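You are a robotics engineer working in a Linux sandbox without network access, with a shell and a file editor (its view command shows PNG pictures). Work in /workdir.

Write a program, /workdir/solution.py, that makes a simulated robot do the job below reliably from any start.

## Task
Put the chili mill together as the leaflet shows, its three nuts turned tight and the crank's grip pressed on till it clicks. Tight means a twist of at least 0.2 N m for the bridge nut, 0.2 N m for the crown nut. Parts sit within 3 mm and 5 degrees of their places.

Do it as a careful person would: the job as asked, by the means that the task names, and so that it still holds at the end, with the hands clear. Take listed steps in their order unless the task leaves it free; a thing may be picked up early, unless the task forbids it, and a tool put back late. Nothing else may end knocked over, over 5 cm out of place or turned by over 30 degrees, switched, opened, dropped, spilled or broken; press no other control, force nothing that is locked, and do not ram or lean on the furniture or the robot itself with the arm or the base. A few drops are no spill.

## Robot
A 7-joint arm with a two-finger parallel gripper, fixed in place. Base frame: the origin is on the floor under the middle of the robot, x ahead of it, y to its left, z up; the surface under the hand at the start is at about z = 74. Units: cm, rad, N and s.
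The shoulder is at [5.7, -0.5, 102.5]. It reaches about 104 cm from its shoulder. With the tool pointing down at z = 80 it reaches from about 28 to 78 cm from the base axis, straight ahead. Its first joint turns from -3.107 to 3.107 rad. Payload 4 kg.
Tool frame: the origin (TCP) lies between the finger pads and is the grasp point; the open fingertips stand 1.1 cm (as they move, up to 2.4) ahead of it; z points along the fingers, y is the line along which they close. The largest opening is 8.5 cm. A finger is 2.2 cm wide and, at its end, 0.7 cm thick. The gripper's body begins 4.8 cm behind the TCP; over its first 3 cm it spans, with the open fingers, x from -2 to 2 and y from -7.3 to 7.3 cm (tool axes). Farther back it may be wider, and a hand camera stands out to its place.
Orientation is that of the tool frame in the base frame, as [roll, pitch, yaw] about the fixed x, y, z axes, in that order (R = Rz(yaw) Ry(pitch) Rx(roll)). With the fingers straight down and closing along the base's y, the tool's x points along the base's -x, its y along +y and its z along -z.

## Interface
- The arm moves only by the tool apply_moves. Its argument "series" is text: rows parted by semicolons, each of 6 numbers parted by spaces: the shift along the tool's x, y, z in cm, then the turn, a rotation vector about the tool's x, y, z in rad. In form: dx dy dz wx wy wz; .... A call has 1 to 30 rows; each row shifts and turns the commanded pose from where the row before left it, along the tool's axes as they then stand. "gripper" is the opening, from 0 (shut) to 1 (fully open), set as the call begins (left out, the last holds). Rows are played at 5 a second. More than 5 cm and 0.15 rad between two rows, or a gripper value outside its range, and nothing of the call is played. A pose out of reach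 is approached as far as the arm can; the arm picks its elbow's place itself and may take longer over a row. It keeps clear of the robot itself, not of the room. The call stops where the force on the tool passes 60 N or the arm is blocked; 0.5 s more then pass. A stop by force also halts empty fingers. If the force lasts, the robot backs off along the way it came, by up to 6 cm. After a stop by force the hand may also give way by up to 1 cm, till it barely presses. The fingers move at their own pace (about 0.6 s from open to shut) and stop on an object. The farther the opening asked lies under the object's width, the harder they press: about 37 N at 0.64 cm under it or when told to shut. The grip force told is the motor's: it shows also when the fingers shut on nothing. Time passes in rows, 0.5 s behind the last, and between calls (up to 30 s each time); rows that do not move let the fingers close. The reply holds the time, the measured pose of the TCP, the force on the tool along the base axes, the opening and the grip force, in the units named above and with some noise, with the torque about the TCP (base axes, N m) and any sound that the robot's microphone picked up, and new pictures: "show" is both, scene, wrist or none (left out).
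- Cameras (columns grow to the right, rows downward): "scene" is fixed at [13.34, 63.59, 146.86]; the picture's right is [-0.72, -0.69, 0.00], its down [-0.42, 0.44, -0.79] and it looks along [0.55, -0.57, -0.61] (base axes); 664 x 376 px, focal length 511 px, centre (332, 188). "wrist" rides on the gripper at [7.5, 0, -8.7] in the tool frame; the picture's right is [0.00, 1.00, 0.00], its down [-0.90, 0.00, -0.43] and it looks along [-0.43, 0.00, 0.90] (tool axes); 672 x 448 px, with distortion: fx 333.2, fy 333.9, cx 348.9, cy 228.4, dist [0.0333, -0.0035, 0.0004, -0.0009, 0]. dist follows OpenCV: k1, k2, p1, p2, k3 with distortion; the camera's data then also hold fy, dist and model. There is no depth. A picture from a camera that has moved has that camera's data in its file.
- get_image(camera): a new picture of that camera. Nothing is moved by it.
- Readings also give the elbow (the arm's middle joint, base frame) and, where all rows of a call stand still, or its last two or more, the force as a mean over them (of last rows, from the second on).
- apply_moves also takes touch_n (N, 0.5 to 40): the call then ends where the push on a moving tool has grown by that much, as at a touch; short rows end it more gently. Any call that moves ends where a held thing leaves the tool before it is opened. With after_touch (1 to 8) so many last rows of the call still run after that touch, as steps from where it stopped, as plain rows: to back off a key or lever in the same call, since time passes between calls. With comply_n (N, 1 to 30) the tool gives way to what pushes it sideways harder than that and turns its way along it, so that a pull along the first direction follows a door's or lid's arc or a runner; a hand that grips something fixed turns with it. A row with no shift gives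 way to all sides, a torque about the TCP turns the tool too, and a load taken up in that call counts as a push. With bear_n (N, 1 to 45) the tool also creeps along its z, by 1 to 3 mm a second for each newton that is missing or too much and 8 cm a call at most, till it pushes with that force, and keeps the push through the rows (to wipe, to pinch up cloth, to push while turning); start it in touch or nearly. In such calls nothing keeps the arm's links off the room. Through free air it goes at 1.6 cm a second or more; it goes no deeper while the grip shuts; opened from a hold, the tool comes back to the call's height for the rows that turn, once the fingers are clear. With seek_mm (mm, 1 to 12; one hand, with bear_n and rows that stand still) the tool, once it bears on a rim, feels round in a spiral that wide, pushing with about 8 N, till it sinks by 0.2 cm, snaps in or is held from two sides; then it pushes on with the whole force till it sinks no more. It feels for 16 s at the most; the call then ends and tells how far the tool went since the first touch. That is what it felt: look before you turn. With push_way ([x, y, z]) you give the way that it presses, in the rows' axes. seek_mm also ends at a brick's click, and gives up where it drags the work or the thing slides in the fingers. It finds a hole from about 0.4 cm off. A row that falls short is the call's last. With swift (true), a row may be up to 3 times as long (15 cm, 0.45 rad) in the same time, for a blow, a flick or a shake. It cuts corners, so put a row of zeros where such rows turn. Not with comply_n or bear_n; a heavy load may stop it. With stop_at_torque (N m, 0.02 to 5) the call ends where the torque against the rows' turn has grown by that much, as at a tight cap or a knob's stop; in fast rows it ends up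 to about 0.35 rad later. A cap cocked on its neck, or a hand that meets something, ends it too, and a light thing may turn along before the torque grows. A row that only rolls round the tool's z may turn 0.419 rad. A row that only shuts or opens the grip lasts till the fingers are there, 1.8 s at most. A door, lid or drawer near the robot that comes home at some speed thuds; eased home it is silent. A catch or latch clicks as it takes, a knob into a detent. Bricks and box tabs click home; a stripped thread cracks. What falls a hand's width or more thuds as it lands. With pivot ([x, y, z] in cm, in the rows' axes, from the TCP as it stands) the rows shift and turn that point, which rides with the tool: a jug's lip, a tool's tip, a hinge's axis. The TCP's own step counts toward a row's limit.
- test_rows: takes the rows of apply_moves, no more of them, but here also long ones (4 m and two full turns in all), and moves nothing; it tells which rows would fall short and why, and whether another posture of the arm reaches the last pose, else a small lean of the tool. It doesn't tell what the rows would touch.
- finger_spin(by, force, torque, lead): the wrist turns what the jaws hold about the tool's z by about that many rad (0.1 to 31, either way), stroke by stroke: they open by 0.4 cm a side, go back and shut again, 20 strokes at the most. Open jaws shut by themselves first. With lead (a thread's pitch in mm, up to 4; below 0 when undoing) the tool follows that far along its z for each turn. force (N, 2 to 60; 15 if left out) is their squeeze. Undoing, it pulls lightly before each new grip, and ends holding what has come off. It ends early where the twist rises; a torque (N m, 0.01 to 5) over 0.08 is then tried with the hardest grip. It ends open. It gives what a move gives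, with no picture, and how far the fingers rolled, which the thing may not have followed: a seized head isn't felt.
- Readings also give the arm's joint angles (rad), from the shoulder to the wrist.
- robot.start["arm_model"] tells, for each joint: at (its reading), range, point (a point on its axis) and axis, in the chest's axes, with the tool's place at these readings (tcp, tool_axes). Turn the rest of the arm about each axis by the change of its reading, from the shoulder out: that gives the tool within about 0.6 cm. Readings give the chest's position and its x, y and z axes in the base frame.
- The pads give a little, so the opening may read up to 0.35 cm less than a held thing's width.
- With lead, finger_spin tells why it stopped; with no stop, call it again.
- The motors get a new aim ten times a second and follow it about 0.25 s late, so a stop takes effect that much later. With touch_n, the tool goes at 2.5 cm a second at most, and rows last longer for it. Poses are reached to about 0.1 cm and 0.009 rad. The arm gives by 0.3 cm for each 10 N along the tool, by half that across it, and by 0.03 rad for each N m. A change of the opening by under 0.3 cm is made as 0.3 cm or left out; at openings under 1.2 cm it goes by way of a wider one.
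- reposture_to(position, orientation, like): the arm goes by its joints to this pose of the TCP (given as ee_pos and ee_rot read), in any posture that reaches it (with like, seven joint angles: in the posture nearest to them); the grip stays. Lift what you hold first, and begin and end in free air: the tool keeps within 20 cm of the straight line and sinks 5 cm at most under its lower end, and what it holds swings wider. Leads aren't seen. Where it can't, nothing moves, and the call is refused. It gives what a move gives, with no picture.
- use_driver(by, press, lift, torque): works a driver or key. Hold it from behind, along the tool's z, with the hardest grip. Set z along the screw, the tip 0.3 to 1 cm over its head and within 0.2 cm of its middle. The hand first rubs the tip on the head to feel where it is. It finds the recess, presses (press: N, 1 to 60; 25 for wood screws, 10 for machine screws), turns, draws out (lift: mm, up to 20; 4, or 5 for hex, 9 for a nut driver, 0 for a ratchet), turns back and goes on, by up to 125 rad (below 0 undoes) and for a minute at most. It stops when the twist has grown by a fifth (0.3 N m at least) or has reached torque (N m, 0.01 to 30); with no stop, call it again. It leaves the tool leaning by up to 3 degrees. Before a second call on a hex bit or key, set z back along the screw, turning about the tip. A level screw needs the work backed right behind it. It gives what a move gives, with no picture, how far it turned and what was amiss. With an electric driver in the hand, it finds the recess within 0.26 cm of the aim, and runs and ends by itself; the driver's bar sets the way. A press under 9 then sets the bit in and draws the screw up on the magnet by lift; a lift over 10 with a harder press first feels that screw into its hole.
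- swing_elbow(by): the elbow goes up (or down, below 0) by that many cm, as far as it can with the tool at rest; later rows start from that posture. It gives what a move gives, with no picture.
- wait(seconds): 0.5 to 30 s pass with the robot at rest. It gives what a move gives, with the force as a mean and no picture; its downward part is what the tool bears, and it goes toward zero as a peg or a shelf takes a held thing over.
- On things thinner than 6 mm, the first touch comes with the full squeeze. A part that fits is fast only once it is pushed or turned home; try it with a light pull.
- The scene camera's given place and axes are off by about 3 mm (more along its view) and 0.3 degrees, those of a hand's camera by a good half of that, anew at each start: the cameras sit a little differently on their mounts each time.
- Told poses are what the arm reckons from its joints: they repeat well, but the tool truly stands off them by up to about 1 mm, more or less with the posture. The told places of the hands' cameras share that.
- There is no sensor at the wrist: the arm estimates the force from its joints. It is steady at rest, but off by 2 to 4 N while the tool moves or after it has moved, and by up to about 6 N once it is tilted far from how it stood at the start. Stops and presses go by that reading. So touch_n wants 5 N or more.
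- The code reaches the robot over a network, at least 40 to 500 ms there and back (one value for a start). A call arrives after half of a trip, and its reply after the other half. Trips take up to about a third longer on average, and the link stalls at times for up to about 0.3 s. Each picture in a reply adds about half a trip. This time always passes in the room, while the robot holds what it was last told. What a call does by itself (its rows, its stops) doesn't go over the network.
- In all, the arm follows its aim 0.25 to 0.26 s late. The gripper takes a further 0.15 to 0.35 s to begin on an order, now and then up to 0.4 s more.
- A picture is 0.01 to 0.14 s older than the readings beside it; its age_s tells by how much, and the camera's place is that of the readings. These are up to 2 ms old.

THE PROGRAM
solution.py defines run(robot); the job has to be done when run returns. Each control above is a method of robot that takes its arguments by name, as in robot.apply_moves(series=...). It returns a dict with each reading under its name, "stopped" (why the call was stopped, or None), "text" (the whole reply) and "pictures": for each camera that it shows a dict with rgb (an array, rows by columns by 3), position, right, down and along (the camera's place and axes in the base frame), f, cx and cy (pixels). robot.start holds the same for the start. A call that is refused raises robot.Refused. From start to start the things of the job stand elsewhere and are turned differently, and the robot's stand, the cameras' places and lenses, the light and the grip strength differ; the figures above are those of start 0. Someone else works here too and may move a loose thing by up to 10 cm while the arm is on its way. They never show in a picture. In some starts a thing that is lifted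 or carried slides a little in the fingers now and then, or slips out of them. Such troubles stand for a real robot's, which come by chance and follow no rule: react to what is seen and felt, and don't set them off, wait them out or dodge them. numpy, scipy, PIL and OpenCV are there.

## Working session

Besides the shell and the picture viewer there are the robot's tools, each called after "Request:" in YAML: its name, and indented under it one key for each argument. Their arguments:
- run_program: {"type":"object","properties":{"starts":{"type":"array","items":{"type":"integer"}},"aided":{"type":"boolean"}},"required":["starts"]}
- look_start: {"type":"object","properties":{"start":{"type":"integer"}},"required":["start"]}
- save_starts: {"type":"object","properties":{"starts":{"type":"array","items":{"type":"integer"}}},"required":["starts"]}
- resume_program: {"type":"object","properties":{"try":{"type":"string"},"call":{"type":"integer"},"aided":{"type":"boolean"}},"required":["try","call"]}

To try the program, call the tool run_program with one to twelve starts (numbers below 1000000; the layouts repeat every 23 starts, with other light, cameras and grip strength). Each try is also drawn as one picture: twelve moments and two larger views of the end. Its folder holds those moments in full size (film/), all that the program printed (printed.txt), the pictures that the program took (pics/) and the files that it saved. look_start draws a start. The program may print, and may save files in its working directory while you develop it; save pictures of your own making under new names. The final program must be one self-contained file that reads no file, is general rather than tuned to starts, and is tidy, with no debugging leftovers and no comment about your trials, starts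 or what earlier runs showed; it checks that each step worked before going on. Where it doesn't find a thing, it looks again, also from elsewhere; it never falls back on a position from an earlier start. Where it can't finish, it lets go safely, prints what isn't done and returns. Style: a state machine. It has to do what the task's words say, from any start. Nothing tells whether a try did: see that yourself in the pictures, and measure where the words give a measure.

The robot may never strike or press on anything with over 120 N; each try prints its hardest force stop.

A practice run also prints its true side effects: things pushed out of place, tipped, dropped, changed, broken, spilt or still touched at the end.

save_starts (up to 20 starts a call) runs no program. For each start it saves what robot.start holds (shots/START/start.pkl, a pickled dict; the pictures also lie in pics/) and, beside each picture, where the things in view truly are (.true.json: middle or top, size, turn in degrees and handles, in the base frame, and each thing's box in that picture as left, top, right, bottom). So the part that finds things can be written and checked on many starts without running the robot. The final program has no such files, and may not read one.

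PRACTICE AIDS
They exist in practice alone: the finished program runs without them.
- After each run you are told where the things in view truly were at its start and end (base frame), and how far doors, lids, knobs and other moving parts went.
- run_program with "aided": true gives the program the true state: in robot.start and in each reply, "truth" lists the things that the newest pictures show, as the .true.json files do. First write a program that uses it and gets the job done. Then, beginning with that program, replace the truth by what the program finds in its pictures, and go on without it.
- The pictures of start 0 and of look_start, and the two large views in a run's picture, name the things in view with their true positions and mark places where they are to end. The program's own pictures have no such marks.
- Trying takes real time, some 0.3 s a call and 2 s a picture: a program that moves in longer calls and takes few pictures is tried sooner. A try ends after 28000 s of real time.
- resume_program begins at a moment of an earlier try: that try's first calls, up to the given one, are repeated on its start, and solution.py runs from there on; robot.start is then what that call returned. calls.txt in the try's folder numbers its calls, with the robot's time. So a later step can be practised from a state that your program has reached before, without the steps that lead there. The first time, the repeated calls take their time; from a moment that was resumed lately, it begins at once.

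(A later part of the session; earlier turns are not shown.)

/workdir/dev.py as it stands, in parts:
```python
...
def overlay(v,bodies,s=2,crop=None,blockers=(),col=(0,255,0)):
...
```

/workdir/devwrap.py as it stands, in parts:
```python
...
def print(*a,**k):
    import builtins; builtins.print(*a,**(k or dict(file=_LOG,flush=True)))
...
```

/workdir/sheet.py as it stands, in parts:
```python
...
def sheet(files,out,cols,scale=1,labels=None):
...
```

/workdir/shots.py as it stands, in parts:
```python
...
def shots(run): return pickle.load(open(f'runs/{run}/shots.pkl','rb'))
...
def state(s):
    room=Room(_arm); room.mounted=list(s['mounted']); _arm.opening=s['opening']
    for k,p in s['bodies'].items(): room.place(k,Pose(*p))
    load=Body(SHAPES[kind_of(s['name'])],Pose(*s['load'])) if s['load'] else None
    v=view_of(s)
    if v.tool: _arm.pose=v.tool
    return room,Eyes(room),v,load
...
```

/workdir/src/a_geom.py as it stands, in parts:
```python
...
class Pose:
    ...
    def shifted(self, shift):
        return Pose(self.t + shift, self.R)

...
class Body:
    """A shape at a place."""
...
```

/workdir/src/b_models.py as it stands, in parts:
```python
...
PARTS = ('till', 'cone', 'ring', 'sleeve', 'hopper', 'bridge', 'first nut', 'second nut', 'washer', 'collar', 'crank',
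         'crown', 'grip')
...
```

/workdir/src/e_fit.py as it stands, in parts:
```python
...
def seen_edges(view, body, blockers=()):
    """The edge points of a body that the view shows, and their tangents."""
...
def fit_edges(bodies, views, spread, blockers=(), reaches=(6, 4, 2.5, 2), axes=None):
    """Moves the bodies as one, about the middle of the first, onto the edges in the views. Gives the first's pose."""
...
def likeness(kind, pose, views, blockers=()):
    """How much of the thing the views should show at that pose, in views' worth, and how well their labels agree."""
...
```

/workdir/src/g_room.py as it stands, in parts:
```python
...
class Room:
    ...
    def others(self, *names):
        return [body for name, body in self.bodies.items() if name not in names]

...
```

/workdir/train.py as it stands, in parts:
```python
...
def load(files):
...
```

```bash
cd /workdir && export OPENBLAS_NUM_THREADS=1 && cat > t1.py <<'EOF'
from shots import *
ims=[]
for run in ['015_start3','015_start1','015_start2','015_start6','015_start10','015_start12','015_start15','015_start18','015_start20']:
    S=shots(run); out=[]; seen=set()
    for i,s in enumerate(S):
        if s['tag']=='align' and s['name'] not in seen and s['name'] in PARTS[:11]:
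            seen.add(s['name']); room,eyes,v,load=state(s)
            names=['case']+[n for n in room.mounted if n in('hopper','bridge')]
            bl=room.others('leaflet','board',*names)+[Body(load.shape,v.tool@load.pose)]
            B=[room.bodies[n] for n in names]
            n=sum(len(seen_edges(v,b,[o for o in B if o is not b]+bl)[0]) for b in B)
            pose,share=fit_edges(B,[v],[0.15,0.15,0.005,0,0,0.01],bl,(8,5,3,2))
            B2=[Body(b.shape,b.pose.shifted([2.5,1.5,0])) for b in B]
            _,sh2=fit_edges(B2,[v],[0.15,0.15,0.005,0,0,0.01],bl,(8,5,3,2))
            lk=likeness('case',pose,[v],room.others('case','leaflet','board')+bl[-1:])
            out.append(f"{s['name'][:4]} {n}:{share:.2f}/{sh2:.2f}")
            if s['name']=='hopper' and len(ims)<2: ims.append(overlay(v,B,1,blockers=bl))
    print(run,' '.join(out))
sheet(ims,'v/a.png',2)
EOF
python3 t1.py
```

```text
015_start3 till 62:0.28/0.04 cone 523:0.36/0.03 ring 456:0.49/0.05 slee 714:0.41/0.11 hopp 207:0.24/0.04 brid 258:0.46/0.07 firs 443:0.40/0.06 seco 596:0.41/0.06 wash 574:0.40/0.06 coll 466:0.42/0.04
015_start1 till 184:0.40/0.01 cone 386:0.59/0.08 ring 463:0.54/0.09 slee 605:0.54/0.06 hopp 224:0.49/0.10 brid 395:0.62/0.12 firs 754:0.46/0.09 seco 713:0.52/0.12 wash 640:0.50/0.13 coll 571:0.53/0.09 cran 604:0.57/0.09
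015_start2 till 184:0.41/0.01 cone 452:0.60/0.06 ring 456:0.51/0.04 slee 720:0.44/0.04 hopp 206:0.33/0.04 brid 158:0.64/0.08 firs 799:0.51/0.10 seco 580:0.47/0.10 wash 643:0.51/0.09 coll 491:0.55/0.13 cran 232:0.53/0.13
015_start6 seco 1:0.12/0.00 till 179:0.56/0.00 cone 629:0.63/0.05 ring 486:0.64/0.07 slee 575:0.61/0.05 hopp 217:0.45/0.05 brid 290:0.67/0.09 firs 466:0.59/0.09 wash 561:0.57/0.09 coll 439:0.63/0.10 cran 409:0.57/0.07
015_start10 till 184:0.61/0.00 cone 454:0.64/0.08 ring 456:0.59/0.05 slee 232:0.64/0.20 hopp 375:0.56/0.11 brid 160:0.64/0.11 firs 573:0.61/0.12 seco 452:0.64/0.12 wash 476:0.67/0.12 coll 584:0.67/0.09 cran 337:0.66/0.07
015_start12 slee 94:0.57/0.21 till 62:0.40/0.08 cone 448:0.53/0.07 ring 443:0.51/0.08 hopp 199:0.50/0.10 brid 263:0.54/0.13 firs 748:0.49/0.09 seco 764:0.51/0.07 wash 600:0.58/0.10 coll 489:0.58/0.08 cran 520:0.57/0.09
015_start15 till 184:0.46/0.25 cone 458:0.55/0.05 ring 464:0.50/0.07 slee 121:0.40/0.13 hopp 337:0.42/0.04 brid 159:0.53/0.13 firs 701:0.50/0.07 seco 753:0.46/0.13 wash 566:0.51/0.05 coll 556:0.54/0.08 cran 385:0.49/0.08
015_start18 till 184:0.38/0.01 cone 454:0.56/0.09 ring 457:0.62/0.09 slee 555:0.50/0.12 hopp 178:0.56/0.09 brid 376:0.51/0.11 firs 456:0.52/0.10 seco 585:0.55/0.12 wash 548:0.52/0.08 coll 464:0.57/0.11 cran 410:0.52/0.09
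015_start20 till 186:0.37/0.08 cone 448:0.64/0.10 ring 472:0.61/0.13 slee 653:0.58/0.17 hopp 305:0.62/0.07 brid 153:0.55/0.14 firs 523:0.42/0.06 seco 820:0.50/0.06 wash 561:0.49/0.11 coll 448:0.50/0.08 cran 236:0.44/0.18
```

View /workdir/v/a.png

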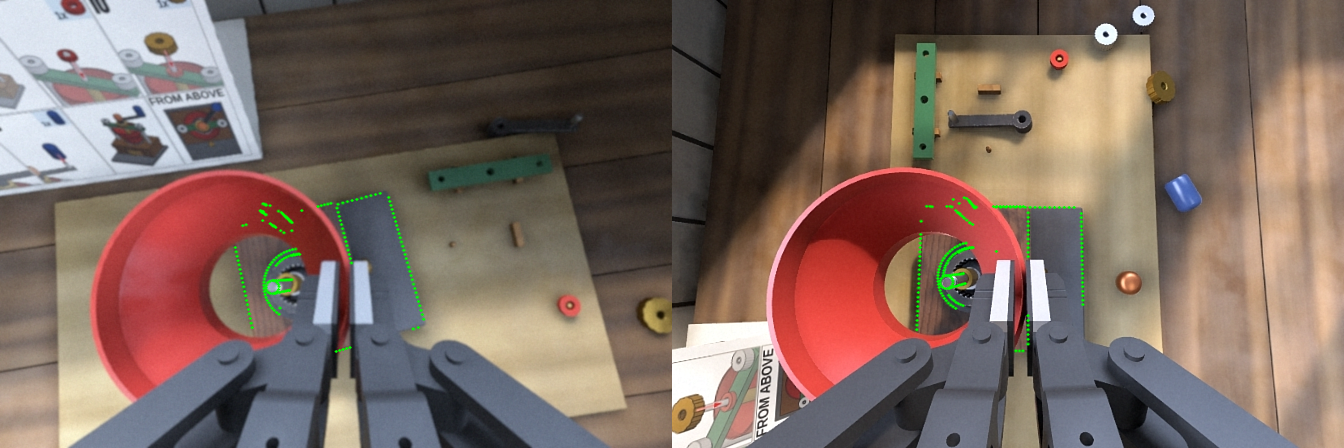

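```bash
cd /workdir && sed -n '/^class Shape/,$p' src/a_geom.py; cat src/c_hand.py; grep -n "def \|^class " src/a_geom.py | head -50
```

```text
class Shape:
    """A union of solids. Bores (x, y, z, radius, facing up or down) are holes that only show as rims."""
    SIGHT = np.r_[0.12, 0.25, 0.4, 0.6, 0.85, np.arange(1.2, 16, 0.45)]

    def __init__(self, solids, bores=()):
        self.solids, self.bores = solids, bores
        corners = np.concatenate([s.corners for s in solids])
        self.corners = corners[ConvexHull(corners).vertices]
        self.middle = (self.corners.min(0) + self.corners.max(0)) / 2
        self.half = self.corners.max(0) - self.middle
        self.reach = float(np.linalg.norm(self.corners - self.middle, axis=1).max())
        self._surfaces = {}

    def seams(self):
        """For each solid, the edge points that merge into a neighbour of the same material."""
        seams = []
        for solid in self.solids:
            points = solid.edges(UP)[0][:len(solid.points)]
            merged = np.zeros(len(points), bool)
            for other in self.solids:
                if other is not solid and other.label == solid.label:
                    merged |= other.distance(points) < 0.015
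            seams.append(merged)
        return seams

    def distance(self, points):
        return np.min([s.distance(points) for s in self.solids], axis=0)

    def rough_field(self):
        """A coarse grid of distances round the shape: its corner, its cell and the values."""
        cell = max(0.2, self.reach / 40)
        low = self.middle - self.half - 3.2
        grid = np.stack(np.meshgrid(*[np.arange(0, 2 * h + 6.4 + cell, cell) for h in self.half], indexing='ij'), -1)
        return low, cell, self.distance(grid + low)

    def least_distance(self, points, cap):
        """The least distance from the points to the shape, or cap if that is less."""
        low, cell, field = self.rough_field
        index = ((points - low) / cell + 0.5).astype(int).T
        inside = np.flatnonzero(((index > 0) & (index < np.array(field.shape)[:, None])).all(0))
        rough = field[tuple(index[:, inside])]
        near = inside[rough < min(cap, rough.min(initial=cap) + cell) + cell]
        return min(cap, self.distance(points[near]).min()) if len(near) else cap

    def surface(self, step=0.4):
        if step not in self._surfaces:
            points = np.concatenate([s.surface(step) for s in self.solids])
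            self._surfaces[step] = points[self.distance(points) > -0.05]
        return self._surfaces[step]

    def all_edges(self, eye):
        found = []
        for solid, seams in zip(self.solids, self.seams):
            points, tangents, shown = solid.edges(eye)
            shown[:len(seams)] &= ~seams
            found.append((points, tangents, shown))
        ring = circle(20)
        for x, y, z, radius, up in self.bores:
            found.append((ring * radius + (x, y, z), np.cross(UP, ring), np.full(20, (eye[2] - z) * up > 0)))
        return map(np.concatenate, zip(*found))

    def hides(self, points, eye):
        """Which of the points (in this shape's frame) it hides from the eye."""
        rays = unit(eye - points)
        offset = self.middle - points
        nearest = np.einsum('nk,nk->n', offset, rays)
        near = np.einsum('nk,nk->n', offset, offset) - nearest ** 2 < self.reach ** 2
        start = np.maximum(nearest[near] - self.reach, 0)
        steps = start[:, None] + self.SIGHT[self.SIGHT < 2 * self.reach + 0.5]
        hidden = np.zeros(len(points), bool)
        hidden[near] = (self.distance(points[near, None] + steps[..., None] * rays[near, None]) < -0.025).any(1)
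        return hidden


class Body:
    """A shape at a place."""

    def __init__(self, shape, pose):
        self.shape, self.pose = shape, pose
        self.middle = pose(shape.middle)
        heights = shape.corners @ pose.R[2] + pose.t[2]
        self.lowest, self.highest = float(heights.min()), float(heights.max())

    def hides(self, points, eye):
        return self.shape.hides(self.pose.local(points), self.pose.local(eye))


# ---------------------------------------------------------------- the hand, in the tool frame

FULL_OPENING = 8.5
CAMERA_MOUNT = Pose((7.5, 0, -8.765), np.c_[(0, 1, 0), (-0.9023, 0, -0.4311), (-0.4311, 0, 0.9023)])
HAND_BODY = Shape([Box((-2, 2), (-3.8, 3.8), (-9, -6.3)), rod(3.9, -20, -8.3), rod(4.8, -34, -20),
                   Box((6.0, 10.2), (-1.5, 1.5), (-12.2, -7.9)), Box((3, 8.2), (-4.9, 4.9), (-19.5, -12.6)),
                   Box((-5.6, -3.5), (-2.5, 2.5), (-12.5, -7.6))])
PAD_LINES = (((1.1, 4.919, -2.4), (1.1, 4.919, 0.2), 14), ((1.1, 4.398, -2.4), (1.1, 4.398, 0.2), 14),
             ((-1.1, 4.262, -2.4), (-1.1, 4.262, 0.2), 14), ((-0.4, 4.29, 1.1), (0.4, 4.29, 1.1), 5),
             ((1.1, 4.55, -2.709), (1.1, 4.9, -2.709), 4), ((0.9, 4.35, 0.976), (0.9, 4.8, 0.976), 4),
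             ((-1.1, 4.33, -2.692), (-1.1, 4.45, -2.692), 2))


def tip_reach(opening):
    """How far the fingertips stand ahead of the tool point; they swing forward as they close."""
    return 5.7 * np.sqrt(1 - (opening / 11.4 - 0.093) ** 2) - 3.27


def link(a, b, half_width, half_thickness):
    (ya, za), (yb, zb) = a, b
    at = Pose((0, ya, za), turn([np.arctan2(ya - yb, zb - za), 0, 0]))
    return Box((-half_width, half_width), (-half_thickness, half_thickness),
               (-half_thickness, np.hypot(yb - ya, zb - za) + half_thickness), at=at)


@functools.lru_cache(None)
def _fingers(opening):
    h, tip = opening / 2, tip_reach(opening)
    drive = 0.8 * (1 - opening / FULL_OPENING) - 0.12
    knuckle = np.array([3.06 + 3.17 * np.cos(drive), -8.35 + 3.17 * np.sin(drive)])
    pads, links = [], []
    for side in (-1, 1):
        flip = np.array([side, 1])
        pads += [Box((-1.1, 1.1), (side * h, side * (h + 0.72)), (tip - 3.75, tip)),
                 Box((-0.8, 0.8), (side * (h + 0.72), side * (h + 1.4)), (tip - 4.0, tip - 0.75))]
        links += [Box((-1.35, 1.35), (side * (h + 0.3), side * (h + 2.6)), (tip - 5.6, tip - 4.1)),
                  link(flip * (1.32, -7.75), flip * (h + 0.83, tip - 4.55), 1.95, 0.62),
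                  link(flip * knuckle, flip * (h + 2.57, tip - 5.1), 1.4, 0.55),
                  link(flip * (3.06, -8.35), flip * knuckle, 1.0, 0.6)]
    return Shape(pads), Shape(links)


def fingers(opening):
    """The pads and the links that carry them."""
    return _fingers(round(float(np.clip(opening, 0, FULL_OPENING)), 1))


@functools.lru_cache(None)
def hand_points(opening):
    """Surface points of the pads and of the rest of the hand."""
    pads, links = fingers(opening)
    return pads.surface(0.4), np.r_[links.surface(0.9), HAND_BODY.surface(1.3)]
21:def unit(v):
26:def norm(v):
30:def cross(a, b):
35:def wrap(angle):
39:def turn(vector):
43:def turn_vector(rotation):
47:def about_z(angle):
51:def swing(a, b):
59:def angle_between(a, b):
63:class Pose:
66:    def __init__(self, t=(0, 0, 0), R=None):
70:    def __call__(self, points):
73:    def __matmul__(self, other):
76:    def local(self, points):
79:    def inverse(self):
82:    def shifted(self, shift):
85:    def nudged(self, step):
88:    def step_from(self, other):
92:    def axis(self):
96:    def yaw(self):
102:def circle(count):
107:class Box:
108:    def __init__(self, x, y, z, label=None, at=None):
123:    def distance(self, points):
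129:    def edges(self, eye):
133:    def surface(self, step):
139:class Turned:
143:    def __init__(self, outline, at=None, label=None):
168:    def _build_field(self):
183:    def distance(self, points):
191:    def edges(self, eye):
206:    def surface(self, step):
215:def rod(radius, low, high, x=0.0, y=0.0, label=None):
219:def tube(inner, outer, low, high, label=None):
223:class Shape:
227:    def __init__(self, solids, bores=()):
237:    def seams(self):
249:    def distance(self, points):
253:    def rough_field(self):
260:    def least_distance(self, points, cap):
269:    def surface(self, step=0.4):
275:    def all_edges(self, eye):
286:    def hides(self, points, eye):
299:class Body:
302:    def __init__(self, shape, pose):
308:    def hides(self, points, eye):
```

```bash
cd /workdir && grep -m3 "estimate: leaflet" runs/015_start*/log.txt | sed 's/  */ /g' | cut -c1-150; tail -qn1 runs/015_start*/log.txt; cat labels.py; cat render.py | head -60
```

```text
runs/015_start0/log.txt: estimate: leaflet 7 views merit 0.63 at [92.33 31.41 87.41] axis [0. 0. 1.] (0.0s)
runs/015_start1/log.txt: estimate: leaflet 7 views none (0.0s)
runs/015_start10/log.txt: estimate: leaflet 7 views merit 0.71 at [88.11 2.2 87.42] axis [0. 0. 1.] (0.0s)
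runs/015_start10/log.txt: estimate: leaflet 7 views merit 0.71 at [88.11 2.2 87.42] axis [0. 0. 1.] (0.0s)
runs/015_start12/log.txt: estimate: leaflet 7 views merit 0.61 at [88.16 14.4 87.41] axis [0. 0. 1.] (0.0s)
runs/015_start12/log.txt: estimate: leaflet 7 views merit 0.61 at [88.17 14.4 87.41] axis [0. 0. 1.] (0.0s)
runs/015_start15/log.txt: estimate: leaflet 7 views merit 0.70 at [92.58 17.92 87.36] axis [0. 0. 1.] (0.0s)
runs/015_start15/log.txt: estimate: leaflet 7 views merit 0.70 at [92.59 17.92 87.36] axis [0. 0. 1.] (0.0s)
runs/015_start18/log.txt: estimate: leaflet 7 views merit 0.25 at [87.43 36.26 87.38] axis [0. 0. 1.] (0.0s)
runs/015_start2/log.txt: estimate: leaflet 7 views merit 0.50 at [92.23 17.93 87.42] axis [0. 0. 1.] (0.0s)
runs/015_start20/log.txt: estimate: leaflet 7 views merit 0.14 at [ 77.89 -51.89 87.32] axis [0. 0. 1.] (0.0s)
runs/015_start20/log.txt: estimate: leaflet 7 views merit 0.11 at [ 77.88 -51.91 87.32] axis [0. 0. 1.] (0.0s)
runs/015_start3/log.txt: estimate: leaflet 7 views merit 0.56 at [87.74 16.14 87.34] axis [0. 0. 1.] (0.0s)
runs/015_start5/log.txt: estimate: leaflet 7 views merit 0.58 at [87.46 53.84 87.37] axis [0. 0. 1.] (0.0s)
runs/015_start5/log.txt: estimate: leaflet 7 views merit 0.79 at [87.46 53.51 87.36] axis [0. 0. 1.] (0.0s)
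runs/015_start5/log.txt: estimate: leaflet 7 views merit 0.70 at [87.43 53.53 87.34] axis [0. 0. 1.] (0.0s)
runs/015_start6/log.txt: estimate: leaflet 7 views merit 0.69 at [88.19 26.28 87.35] axis [0. 0. 1.] (0.0s)
runs/015_start6/log.txt: estimate: leaflet 7 views merit 0.69 at [88.19 26.28 87.35] axis [0. 0. 1.] (0.0s)
runs/015_start8/log.txt: estimate: leaflet 7 views merit 0.48 at [ 76.37 -55.99 87.32] axis [0. 0. 1.] (0.0s)
cpu 252.585744204
cpu 135.269272315
cpu 253.274278273
cpu 240.906515434
cpu 198.47175148
cpu 224.323737279
cpu 213.155718508
cpu 222.410662285
cpu 255.638591154
cpu 268.435387308
cpu 61.173607321
cpu 245.871584519
from poses import *
_s=pickle.load(open('shots/0/start.pkl','rb')); AM=_s['arm_model']; CH=np.array(_s['chest position'])
def fk(q):
    P=Pose(CH); pts=[]
    for a,p,ax,at in zip(q,AM['point'],AM['axis'],AM['at']):
        pts.append(P(p)); R=turn(np.array(ax)*(a-at)); P=P@Pose(np.array(p)-R@np.array(p),R)
    return pts,P(AM['tcp'])
def capsules(v,q):
    pts,tcp=fk(q); chain=[np.array([5.7,0,70.]),pts[1],pts[3],pts[5],tcp]; w,h=v.size; inner=np.zeros((h,w),np.uint8); outer=inner.copy()
    for n,(a,b) in enumerate(zip(chain,chain[1:])):
        for s in np.linspace(0,1,30):
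            p=a+s*(b-a); z=v.camera.local(p)[2]
            if z<10: continue
            u=tuple(v.project(p).astype(int)); hand=n==3 and s>0.35
            cv2.circle(outer,u,int(v.focal[0]*(11 if hand else 7.5)/z),1,-1)
            if not(n==3 and s>0.75): cv2.circle(inner,u,int(v.focal[0]*2.5/z),1,-1)
    return inner>0,outer>0
def label(v,poses,q=None,refine=True):
    items=[(kind(k),Body(ALL[kind(k)],p)) for k,p in poses.items()]
    if v.tool is None:
        big=[b for k,b in items if k in('board','case','hopper','bridge','till','ring')]; c=big[0].pose
        p,sc=fit_edges(big,[v],[.5,.5,.5,.004,.004,.004],reaches=(8,5,3,2)); v.camera=c@p.inverse()@v.camera
    elif refine:
        new=[]
        for k,b in items:
            if k not in('leaflet',) and v.frames(b.pose(b.shape.corners)).any():
                p,sc=fit_edges([b],[v],[.03 if k!='grip' else .08]*2+[.02,0,0,0],[o for n,o in items if o is not b and n not in('board','leaflet')],reaches=(3,2)); b=Body(b.shape,p)
            new.append((k,b))
        items=new
    rays=all_rays(v); L,Z=cast(v,rays,items)
    if 'leaflet' in poses:
        L2,Z2=cast(v,rays,[('leaflet',Body(Shape([Box((-20.9,20.9),(-9.55+13.4*f,9.55-5.7*f),(0,26.5*f)) for f in np.linspace(.03,.97,20)]),poses['leaflet']))]); L[Z2<Z]=LI['leaflet']
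    k3=lambda n:cv2.getStructuringElement(cv2.MORPH_ELLIPSE,(2*n+1,2*n+1))
    lf=(L==LI['leaflet']).astype(np.uint8); n=5 if v.tool is None else 8
    L[(cv2.dilate(lf,k3(n))>0)&(cv2.erode(lf,k3(2))==0)&((L==0)|(lf>0))]=IGN
    if v.tool is None:
        inner,outer=capsules(v,q); L[outer&(L!=0)]=IGN; L[inner]=0
    else:
        pads,links=fingers(v.opening)
        _,Zp=cast(v,rays,[('other',Body(pads,v.tool))]); _,Zl=cast(v,rays,[('other',Body(links,v.tool))])
        mp=(Zp<Z+0.1).astype(np.uint8); ml=(Zl<Z).astype(np.uint8)
        L[((cv2.dilate(mp,k3(2))|cv2.dilate(ml,k3(12)))>0)&(L!=0)]=IGN; L[(cv2.erode(mp,k3(2))|cv2.erode(ml|mp,k3(14)))>0]=0
    return L
def unpack(d): return {k:Pose(*p) for k,p in d.items()}
if __name__=='__main__':
    os.makedirs('train',exist_ok=True)
    for r in RUNS[int(sys.argv[1])::2]:
        T,vs=load_cal(r); P=pickle.load(open(f'runs/{r}/poses.pkl','rb')); D=pickle.load(open(f'runs/{r}/data.pkl','rb'))['D']; out=[]
        for v,p,e in zip(vs,P,D): out.append((cv2.imencode('.png',v.rgb)[1],cv2.imencode('.png',label(v,unpack(p),e['q']))[1],v.tag))
        n=int(r.split('start')[1])
        for m in (n,n+23,n+46):
            if os.path.exists(f'shots/{m}/start.pkl'):
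                s=pickle.load(open(f'shots/{m}/start.pkl','rb')); v=View(s['pictures']['scene'])
                out.append((cv2.imencode('.png',v.rgb)[1],cv2.imencode('.png',label(v,unpack(P[0]),s['joint angles']))[1],'scene'))
                v=View(s['pictures']['wrist'],8.5)
                if m==n: v.camera=v.told@Pose(HE[r][:3],turn(HE[r][3:]))
                out.append((cv2.imencode('.png',v.rgb)[1],cv2.imencode('.png',label(v,unpack(P[0])))[1],'start'))
        pickle.dump(out,open(f'train/{r}.pkl','wb')); print(r,len(out),flush=True)
"analytic ray casting of the shapes, for training labels"
from dev import *
LI={k:i for i,k in enumerate(LABELS)}; IGN=255
def hit_box(s,o,d,grow=0.0):
    o=s.at.local(o); d=(d@s.at.R).astype(np.float32); d[np.abs(d)<1e-7]=1e-7
    a=((s.low-grow-o).astype(np.float32))/d; b=((s.high+grow-o).astype(np.float32))/d
    n=np.minimum(a,b).max(1); f=np.maximum(a,b).min(1)
    return np.where((n<f)&(n>0),n,np.inf),None
def hit_turned(s,o,d,grow=0.0):
    o=s.at.local(o); d=d@s.at.R; T=np.full(len(d),np.inf); bore=np.zeros(len(d),bool)
    for (r0,z0),(r1,z1) in zip(s.outline,s.ends):
        if r0==0 and r1==0: continue
        if z0==z1:
            t=(z0-o[2])/np.where(np.abs(d[:,2])<1e-9,1e-9,d[:,2]); r=np.hypot(o[0]+t*d[:,0],o[1]+t*d[:,1]); lo=min(r0,r1); small=0<lo<0.5
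            ok=(r<=max(r0,r1))&((r>=lo)|small)&(t>0)&(t<T); T[ok]=t[ok]; bore[ok]=(r<lo)[ok]
        else:
            k=(r1-r0)/(z1-z0); c=r0+k*(o[2]-z0)
            A=d[:,0]**2+d[:,1]**2-(k*d[:,2])**2; B=o[0]*d[:,0]+o[1]*d[:,1]-c*k*d[:,2]; C=o[0]**2+o[1]**2-c*c
            D=B*B-A*C; q=np.sqrt(np.maximum(D,0)); A=np.where(np.abs(A)<1e-9,1e-9,A)
            for t in ((-B-q)/A,(-B+q)/A):
                z=o[2]+t*d[:,2]; ok=(D>0)&(z>=min(z0,z1))&(z<=max(z0,z1))&(t>0)&(t<T); T[ok]=t[ok]; bore[ok]=False
    return T,bore
def all_rays(v):
    w,h=v.size; g=np.stack(np.meshgrid(np.arange(w),np.arange(h)),-1).reshape(-1,2); return v.rays(g)
def cast(v,rays,items,grow=0.0):
    "items: (name, body). returns label image and depth"
    w,h=v.size; Z=np.full(w*h,np.inf); L=np.zeros(w*h,np.uint8)
    for name,b in items:
        o=b.pose.local(v.eye)
        for s in b.shape.solids:
            c=s.corners.mean(0); rad=np.linalg.norm(s.corners-c,axis=1).max()+0.1+2*grow; off=b.pose(c)-v.eye; dist=norm(off)
            idx=np.flatnonzero(rays@off>np.sqrt(max(dist**2-rad**2,0))) if dist>rad else np.arange(len(rays))
            if not len(idx): continue
            d=rays[idx]@b.pose.R; t,bore=(hit_box if isinstance(s,Box) else hit_turned)(s,o,d,grow)
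            lab=np.full(len(idx),LI[s.label or name],np.uint8)
            if bore is not None: lab[bore]=LI['bore']
            fin=np.isfinite(t)
            for x,y,z,r,up in b.shape.bores:
                p=o+d*np.where(fin,t,0)[:,None]; lab[fin&(np.abs(p[:,2]-z)<0.01)&(np.hypot(p[:,0]-x,p[:,1]-y)<r)]=LI['bore']
            k=t<Z[idx]; Z[idx[k]]=t[k]; L[idx[k]]=lab[k]
    return L.reshape(h,w),Z.reshape(h,w)
PAL=np.array([[0,0,0],[120,120,60],[255,255,255],[90,90,140],[120,60,20],[0,200,200],[200,200,255],[255,160,60],[255,255,0],[160,255,160],[130,0,200],[200,150,0],[255,0,0],[0,160,0],[255,150,255],[255,0,130],[150,255,0],[0,90,255],[255,100,0],[0,0,255],[0,255,255]]+[[128,128,128]]*235,np.uint8)
def show(rgb,L,a=0.35):
    im=(rgb*(1-a)+PAL[L]*a).astype(np.uint8); e=np.zeros(L.shape,bool); e[1:]|=L[1:]!=L[:-1]; e[:,1:]|=L[:,1:]!=L[:,:-1]; im[e]=PAL[L][e]; return im[...,::-1].copy()
```

```bash
cd /workdir && cat train.py; ls train | wc -l; du -sh train; tail -3 train2.log
```

```text
"usage: train.py out.npz steps lr [init.npz]"
import numpy as np,cv2,pickle,glob,sys,time,os
from scipy.linalg.blas import sgemm
cv2.setNumThreads(1); rng=np.random.default_rng(); f32=np.float32
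NC=21; S=192; B=8
SPEC=[(12,16),(16,28),(28,28),(28,36),(36,36),(36,36),(36,36),(36,36),(36,36),(36,36),(36,28),(28,16),(16,20)]
def offs(w): return [(i-1)*w+(j-1) for i in range(3) for j in range(3)]
def border(Y): Y[:,0]=0;Y[:,-1]=0;Y[:,:,0]=0;Y[:,:,-1]=0; return Y
def conv(X,W,b=None):
    n,h,w,c=X.shape; Y=np.empty((n,h,w,W.shape[2]),f32); Y[:]=0 if b is None else b
    x=X.reshape(-1,c); y=Y.reshape(-1,W.shape[2]); m=w+1; O=offs(w)
    for a in range(m,len(x)-m,4096):
        e=min(a+4096,len(x)-m)
        for k,o in enumerate(O): sgemm(1.,W[k].T,x[a+o:e+o].T,1.,y[a:e].T,overwrite_c=1)
    return border(Y)
def wgrad(X,D):
    n,h,w,c=X.shape; x=X.reshape(-1,c); d=D.reshape(-1,D.shape[3]); m=w+1; G=np.zeros((9,c,d.shape[1]),f32); O=offs(w)
    for a in range(m,len(x)-m,1024):
        e=min(a+1024,len(x)-m)
        for k,o in enumerate(O): G[k]+=x[a+o:e+o].T@d[a:e]
    return G,np.ones(len(d),f32)@d
def pool(X,k=0.25):
    n,h,w,c=X.shape; Y=np.zeros((n,h//2+1,w//2+1,c),f32); I=X[:,1:-1,1:-1]; t=I[:,::2]+I[:,1::2]; Y[:,1:-1,1:-1]=(t[:,:,::2]+t[:,:,1::2])*f32(k); return Y
def upadd(X,Z,k=1):
    Y=Z.copy(); I=X[:,1:-1,1:-1]*f32(k)
    for i in (1,2):
        for j in (1,2): Y[:,i:-1:2,j:-1:2]+=I
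    return Y
def forward(P,X):
    I=[];A=[]
    def c(x):
        i=len(I); I.append(x); y=conv(x,P[2*i],P[2*i+1]); np.maximum(y,0,out=y); A.append(y); return y
    e1=c(X); e2=c(c(pool(e1))); e3=c(c(pool(e2))); e4=c(c(pool(e3))); e5=c(c(pool(e4)))
    d=c(upadd(c(upadd(c(upadd(c(upadd(e5,e4)),e3)),e2)),e1))
    return d.reshape(-1,d.shape[3])@P[-2]+P[-1],I,A
def backward(P,I,A,dl):
    G=[None]*len(P); G[-2]=A[-1].reshape(len(dl),-1).T@dl; G[-1]=np.ones(len(dl),f32)@dl
    def b(i,d):
        d*=A[i]>0; G[2*i],G[2*i+1]=wgrad(I[i],d)
        if i: return conv(d,np.ascontiguousarray(P[2*i][::-1].transpose(0,2,1)))
    s1=b(12,(dl@P[-2].T).reshape(A[-1].shape)); s2=b(11,pool(s1,1)); s3=b(10,pool(s2,1)); s4=b(9,pool(s3,1))
    d=b(7,b(8,pool(s4,1))); d=b(5,b(6,upadd(d,s4,.25))); d=b(3,b(4,upadd(d,s3,.25))); d=b(1,b(2,upadd(d,s2,.25))); b(0,upadd(d,s1,.25))
    return G
def prep(rgb,mean):
    x=np.log(rgb+f32(12))-f32(np.log(mean+12)); x=x@(np.eye(3)*4-0.85).astype(f32); h,w=x.shape[:2]
    return x.reshape(h//2,2,w//2,2,3).transpose(0,2,1,3,4).reshape(h//2,w//2,12)
def load(files):
    items=[]
    for f in files: items+=pickle.load(open(f,'rb'))
    name=f'/tmp/train{os.getpid()}.bin'; M=np.memmap(name,np.uint8,'w+',shape=(len(items),448,672,4)); os.unlink(name); D=[]; spots=[[] for _ in range(NC)]
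    for i,(a,b,tag) in enumerate(items):
        a=cv2.imdecode(a,-1); b=cv2.imdecode(b,-1); a=a[:448,:672]; b=b[:448,:672]; h,w=b.shape; M[i,:h,:w,:3]=a; M[i,:h,:w,3]=b; D.append((np.asarray(M[i,:h,:w]),float(a.mean()),tag))
        sub=b[::2,::2]
        for c in np.unique(sub):
            if c<NC:
                y,x=np.nonzero(sub==c)
                if len(y)>3:
                    for k in rng.integers(len(y),size=int(np.clip(len(y)**.5/4,1,8))): spots[c].append((i,2*x[k],2*y[k]))
    return D,spots
CP=np.array([5,1.5,1.5,1,1,1,1.5,1.2,.7,2,1.5,1.5,1,1,2,1,1.2,2,1.2,1.5,1.]); CP/=CP.sum()
def crop(D,spots,c,jit=50):
    i,x,y=spots[c][rng.integers(len(spots[c]))]; im,mean,tag=D[i]
    s=np.exp(rng.normal(0.03,0.2)); a=rng.uniform(0,2*np.pi) if rng.random()<.5 else rng.normal(0,.1)
    A=s*np.array([[np.cos(a),-np.sin(a)],[np.sin(a),np.cos(a)]])@np.diag([rng.choice([-1,1]),1])
    M=np.c_[A,S/2+rng.uniform(-jit,jit,2)-A@[x,y]]
    w=cv2.warpAffine(im,M,(S,S),flags=cv2.INTER_LINEAR,borderMode=cv2.BORDER_REFLECT); n=cv2.warpAffine(im,M,(S,S),flags=cv2.INTER_NEAREST,borderMode=cv2.BORDER_CONSTANT,borderValue=(255,)*4)
    out=cv2.warpAffine(np.ones(im.shape[:2],np.uint8),M,(S,S),flags=cv2.INTER_NEAREST)==0; w[out]=mean
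    return w[...,:3].astype(f32),n[...,3].copy(),mean
def sample(D,spots):
    x,l,mean=crop(D,spots,rng.choice(NC,p=CP))
    while rng.random()<0.25:
        c=rng.integers(9,20); x2,l2,m2=crop(D,spots,c,60); m=(l2==c).astype(np.uint8)
        m|=(l2==20)&(cv2.dilate(m,np.ones((13,13),np.uint8))>0)
        al=cv2.GaussianBlur(m.astype(f32),(0,0),0.7)[...,None]; x=x*(1-al)+x2*al*f32((mean/m2)**.7); l[m>0]=l2[m>0]
    g=np.exp(rng.normal(0,.035,3)+rng.normal(0,.15)).astype(f32)
    if rng.random()<.25:
        f=cv2.resize(rng.normal(0,1,(4,4)).astype(f32),(S,S),interpolation=cv2.INTER_CUBIC); f=np.clip(f*f32(rng.uniform(1,8)),0,1)[...,None]
        x=x*np.exp(f*(f32(rng.uniform(-.6,.7))*np.array([1.1,1,.85],f32)))
    e=np.exp(rng.normal(0,.2)); x=x*(g*f32(e)); mean*=e
    if rng.random()<.4: x=f32(mean)*(x/f32(mean))**f32(np.exp(rng.normal(0,.12)))
    if rng.random()<.3: gr=x.mean(2,keepdims=True); x=gr+(x-gr)*f32(rng.uniform(.75,1.25))
    x=np.clip(x,0,255)
    r=rng.random()
    if r<.3: x=cv2.GaussianBlur(x,(0,0),rng.uniform(.4,1.3))
    elif r<.5: x=x+(x-cv2.GaussianBlur(x,(0,0),1.0))*f32(rng.uniform(0,1.2))
    if rng.random()<.6: x=x+NOISE[rng.integers(64):,rng.integers(64):][:S,:S]*f32(rng.uniform(0,5))
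    return prep(np.clip(x,0,255),mean),l[rng.integers(2)::2,rng.integers(2)::2]
NOISE=rng.normal(0,1,(S+64,S+64,3)).astype(f32)
CW=np.zeros(256,f32); CW[:NC]=1.5; CW[:3]=1; CW[3:5]=1; CW[20]=2.5
if __name__=='__main__':
    out,steps,lr=sys.argv[1],int(sys.argv[2]),float(sys.argv[3])
    D,spots=load(sorted(glob.glob('train/*.pkl'))); print(len(D),flush=True)
    P=[]
    for a,b in SPEC: P+=[rng.normal(0,(1.6/(9*a))**.5,(9,a,b)).astype(f32),np.zeros(b,f32)]
    P+=[rng.normal(0,.15,(20,NC)).astype(f32),np.zeros(NC,f32)]
    if len(sys.argv)>4: z=np.load(sys.argv[4]); P=[z[f'arr_{i}'] for i in range(len(P))]
    ST=[{} for p in P[::2]]; t0=time.time(); conf=np.zeros((NC,NC)); tot=[]; gn=None
    for t in range(1,steps+1):
        X=np.zeros((B,S//2+2,S//2+2,12),f32); L=np.full((B,S//2+2,S//2+2),255,np.uint8)
        for k in range(B): X[k,1:-1,1:-1],L[k,1:-1,1:-1]=sample(D,spots)
        z,I,A=forward(P,X); L=L.ravel(); w=CW[L]; lab=np.minimum(L,NC-1); ar=np.arange(len(L))
        zt=np.ascontiguousarray(z.T); zt-=zt.max(0); np.maximum(zt,-25,out=zt); np.exp(zt,out=zt); zt/=zt.sum(0)
        tot.append(float(-(np.log(zt[lab,ar])*w).sum()/w.sum()))
        if t%10==0: k=w>0; np.add.at(conf,(lab[k],zt.argmax(0)[k]),1)
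        zt[lab,ar]-=1; zt*=w/f32(len(L)); G=backward(P,I,A,np.ascontiguousarray(zt.T))
        n=np.sqrt(sum(float((g*g).sum()) for g in G)); gn=n if gn is None else .98*gn+.02*min(n,2*gn); sc=min(1,1.3*gn/n)
        r=lr*min(t/200,1)*min(1,max(0.01,(1-t/steps)/0.7))
        for i,st in enumerate(ST):
            W,b=P[2*i],P[2*i+1]; g=np.r_[G[2*i].reshape(-1,len(b)),G[2*i+1][None]]*f32(sc)
            if not st: st.update(L=g@g.T,R=g.T@g,m=0*g,v=0*g,U=np.linalg.eigh(g@g.T)[1][:,::-1].copy(),V=np.linalg.eigh(g.T@g)[1][:,::-1].copy()); continue
            st['m']+=f32(.07)*(g-st['m']); U,V=st['U'],st['V']; q=U.T@g@V; st['v']+=f32(.01)*(q*q-st['v'])
            u=U@((U.T@st['m']@V)/(np.sqrt(st['v']/f32(1-.99**(t-1)))+f32(1e-9)))@V.T*f32(r/(1-.93**(t-1)))
            W-=u[:-1].reshape(W.shape); b-=u[-1]; W*=f32(1-0.02*r)
            st['L']+=f32(.01)*(g@g.T-st['L']); st['R']+=f32(.01)*(g.T@g-st['R'])
            if (t+2*i)%25==0 or t<12:
                for M,Q,ax in (('L','U',0),('R','V',1)):
                    A_=st[M].astype(float)@st[Q]; o=np.argsort(-(A_*st[Q]).sum(0)); st['v']=st['v'].take(o,ax); st[Q]=np.linalg.qr(A_[:,o])[0].astype(f32)
        if t%500==0:
            iou=np.diag(conf)/(conf.sum(0)+conf.sum(1)-np.diag(conf)+1)
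            print(t,round(time.time()-t0),round(np.mean(tot),4),(100*iou).astype(int).tolist(),flush=True); tot=[]; conf[:]=0; np.savez(out,*P)
23
260M	train
29000 3000 0.1402 [94, 95, 81, 86, 88, 70, 49, 86, 58, 69, 83, 73, 94, 91, 68, 85, 82, 65, 88, 90, 69]
29500 3056 0.1427 [94, 95, 89, 87, 87, 71, 52, 89, 76, 64, 78, 69, 93, 87, 77, 78, 82, 62, 90, 90, 66]
30000 3111 0.1383 [95, 95, 90, 88, 86, 71, 51, 88, 69, 67, 77, 66, 93, 89, 68, 79, 82, 68, 85, 90, 67]
```

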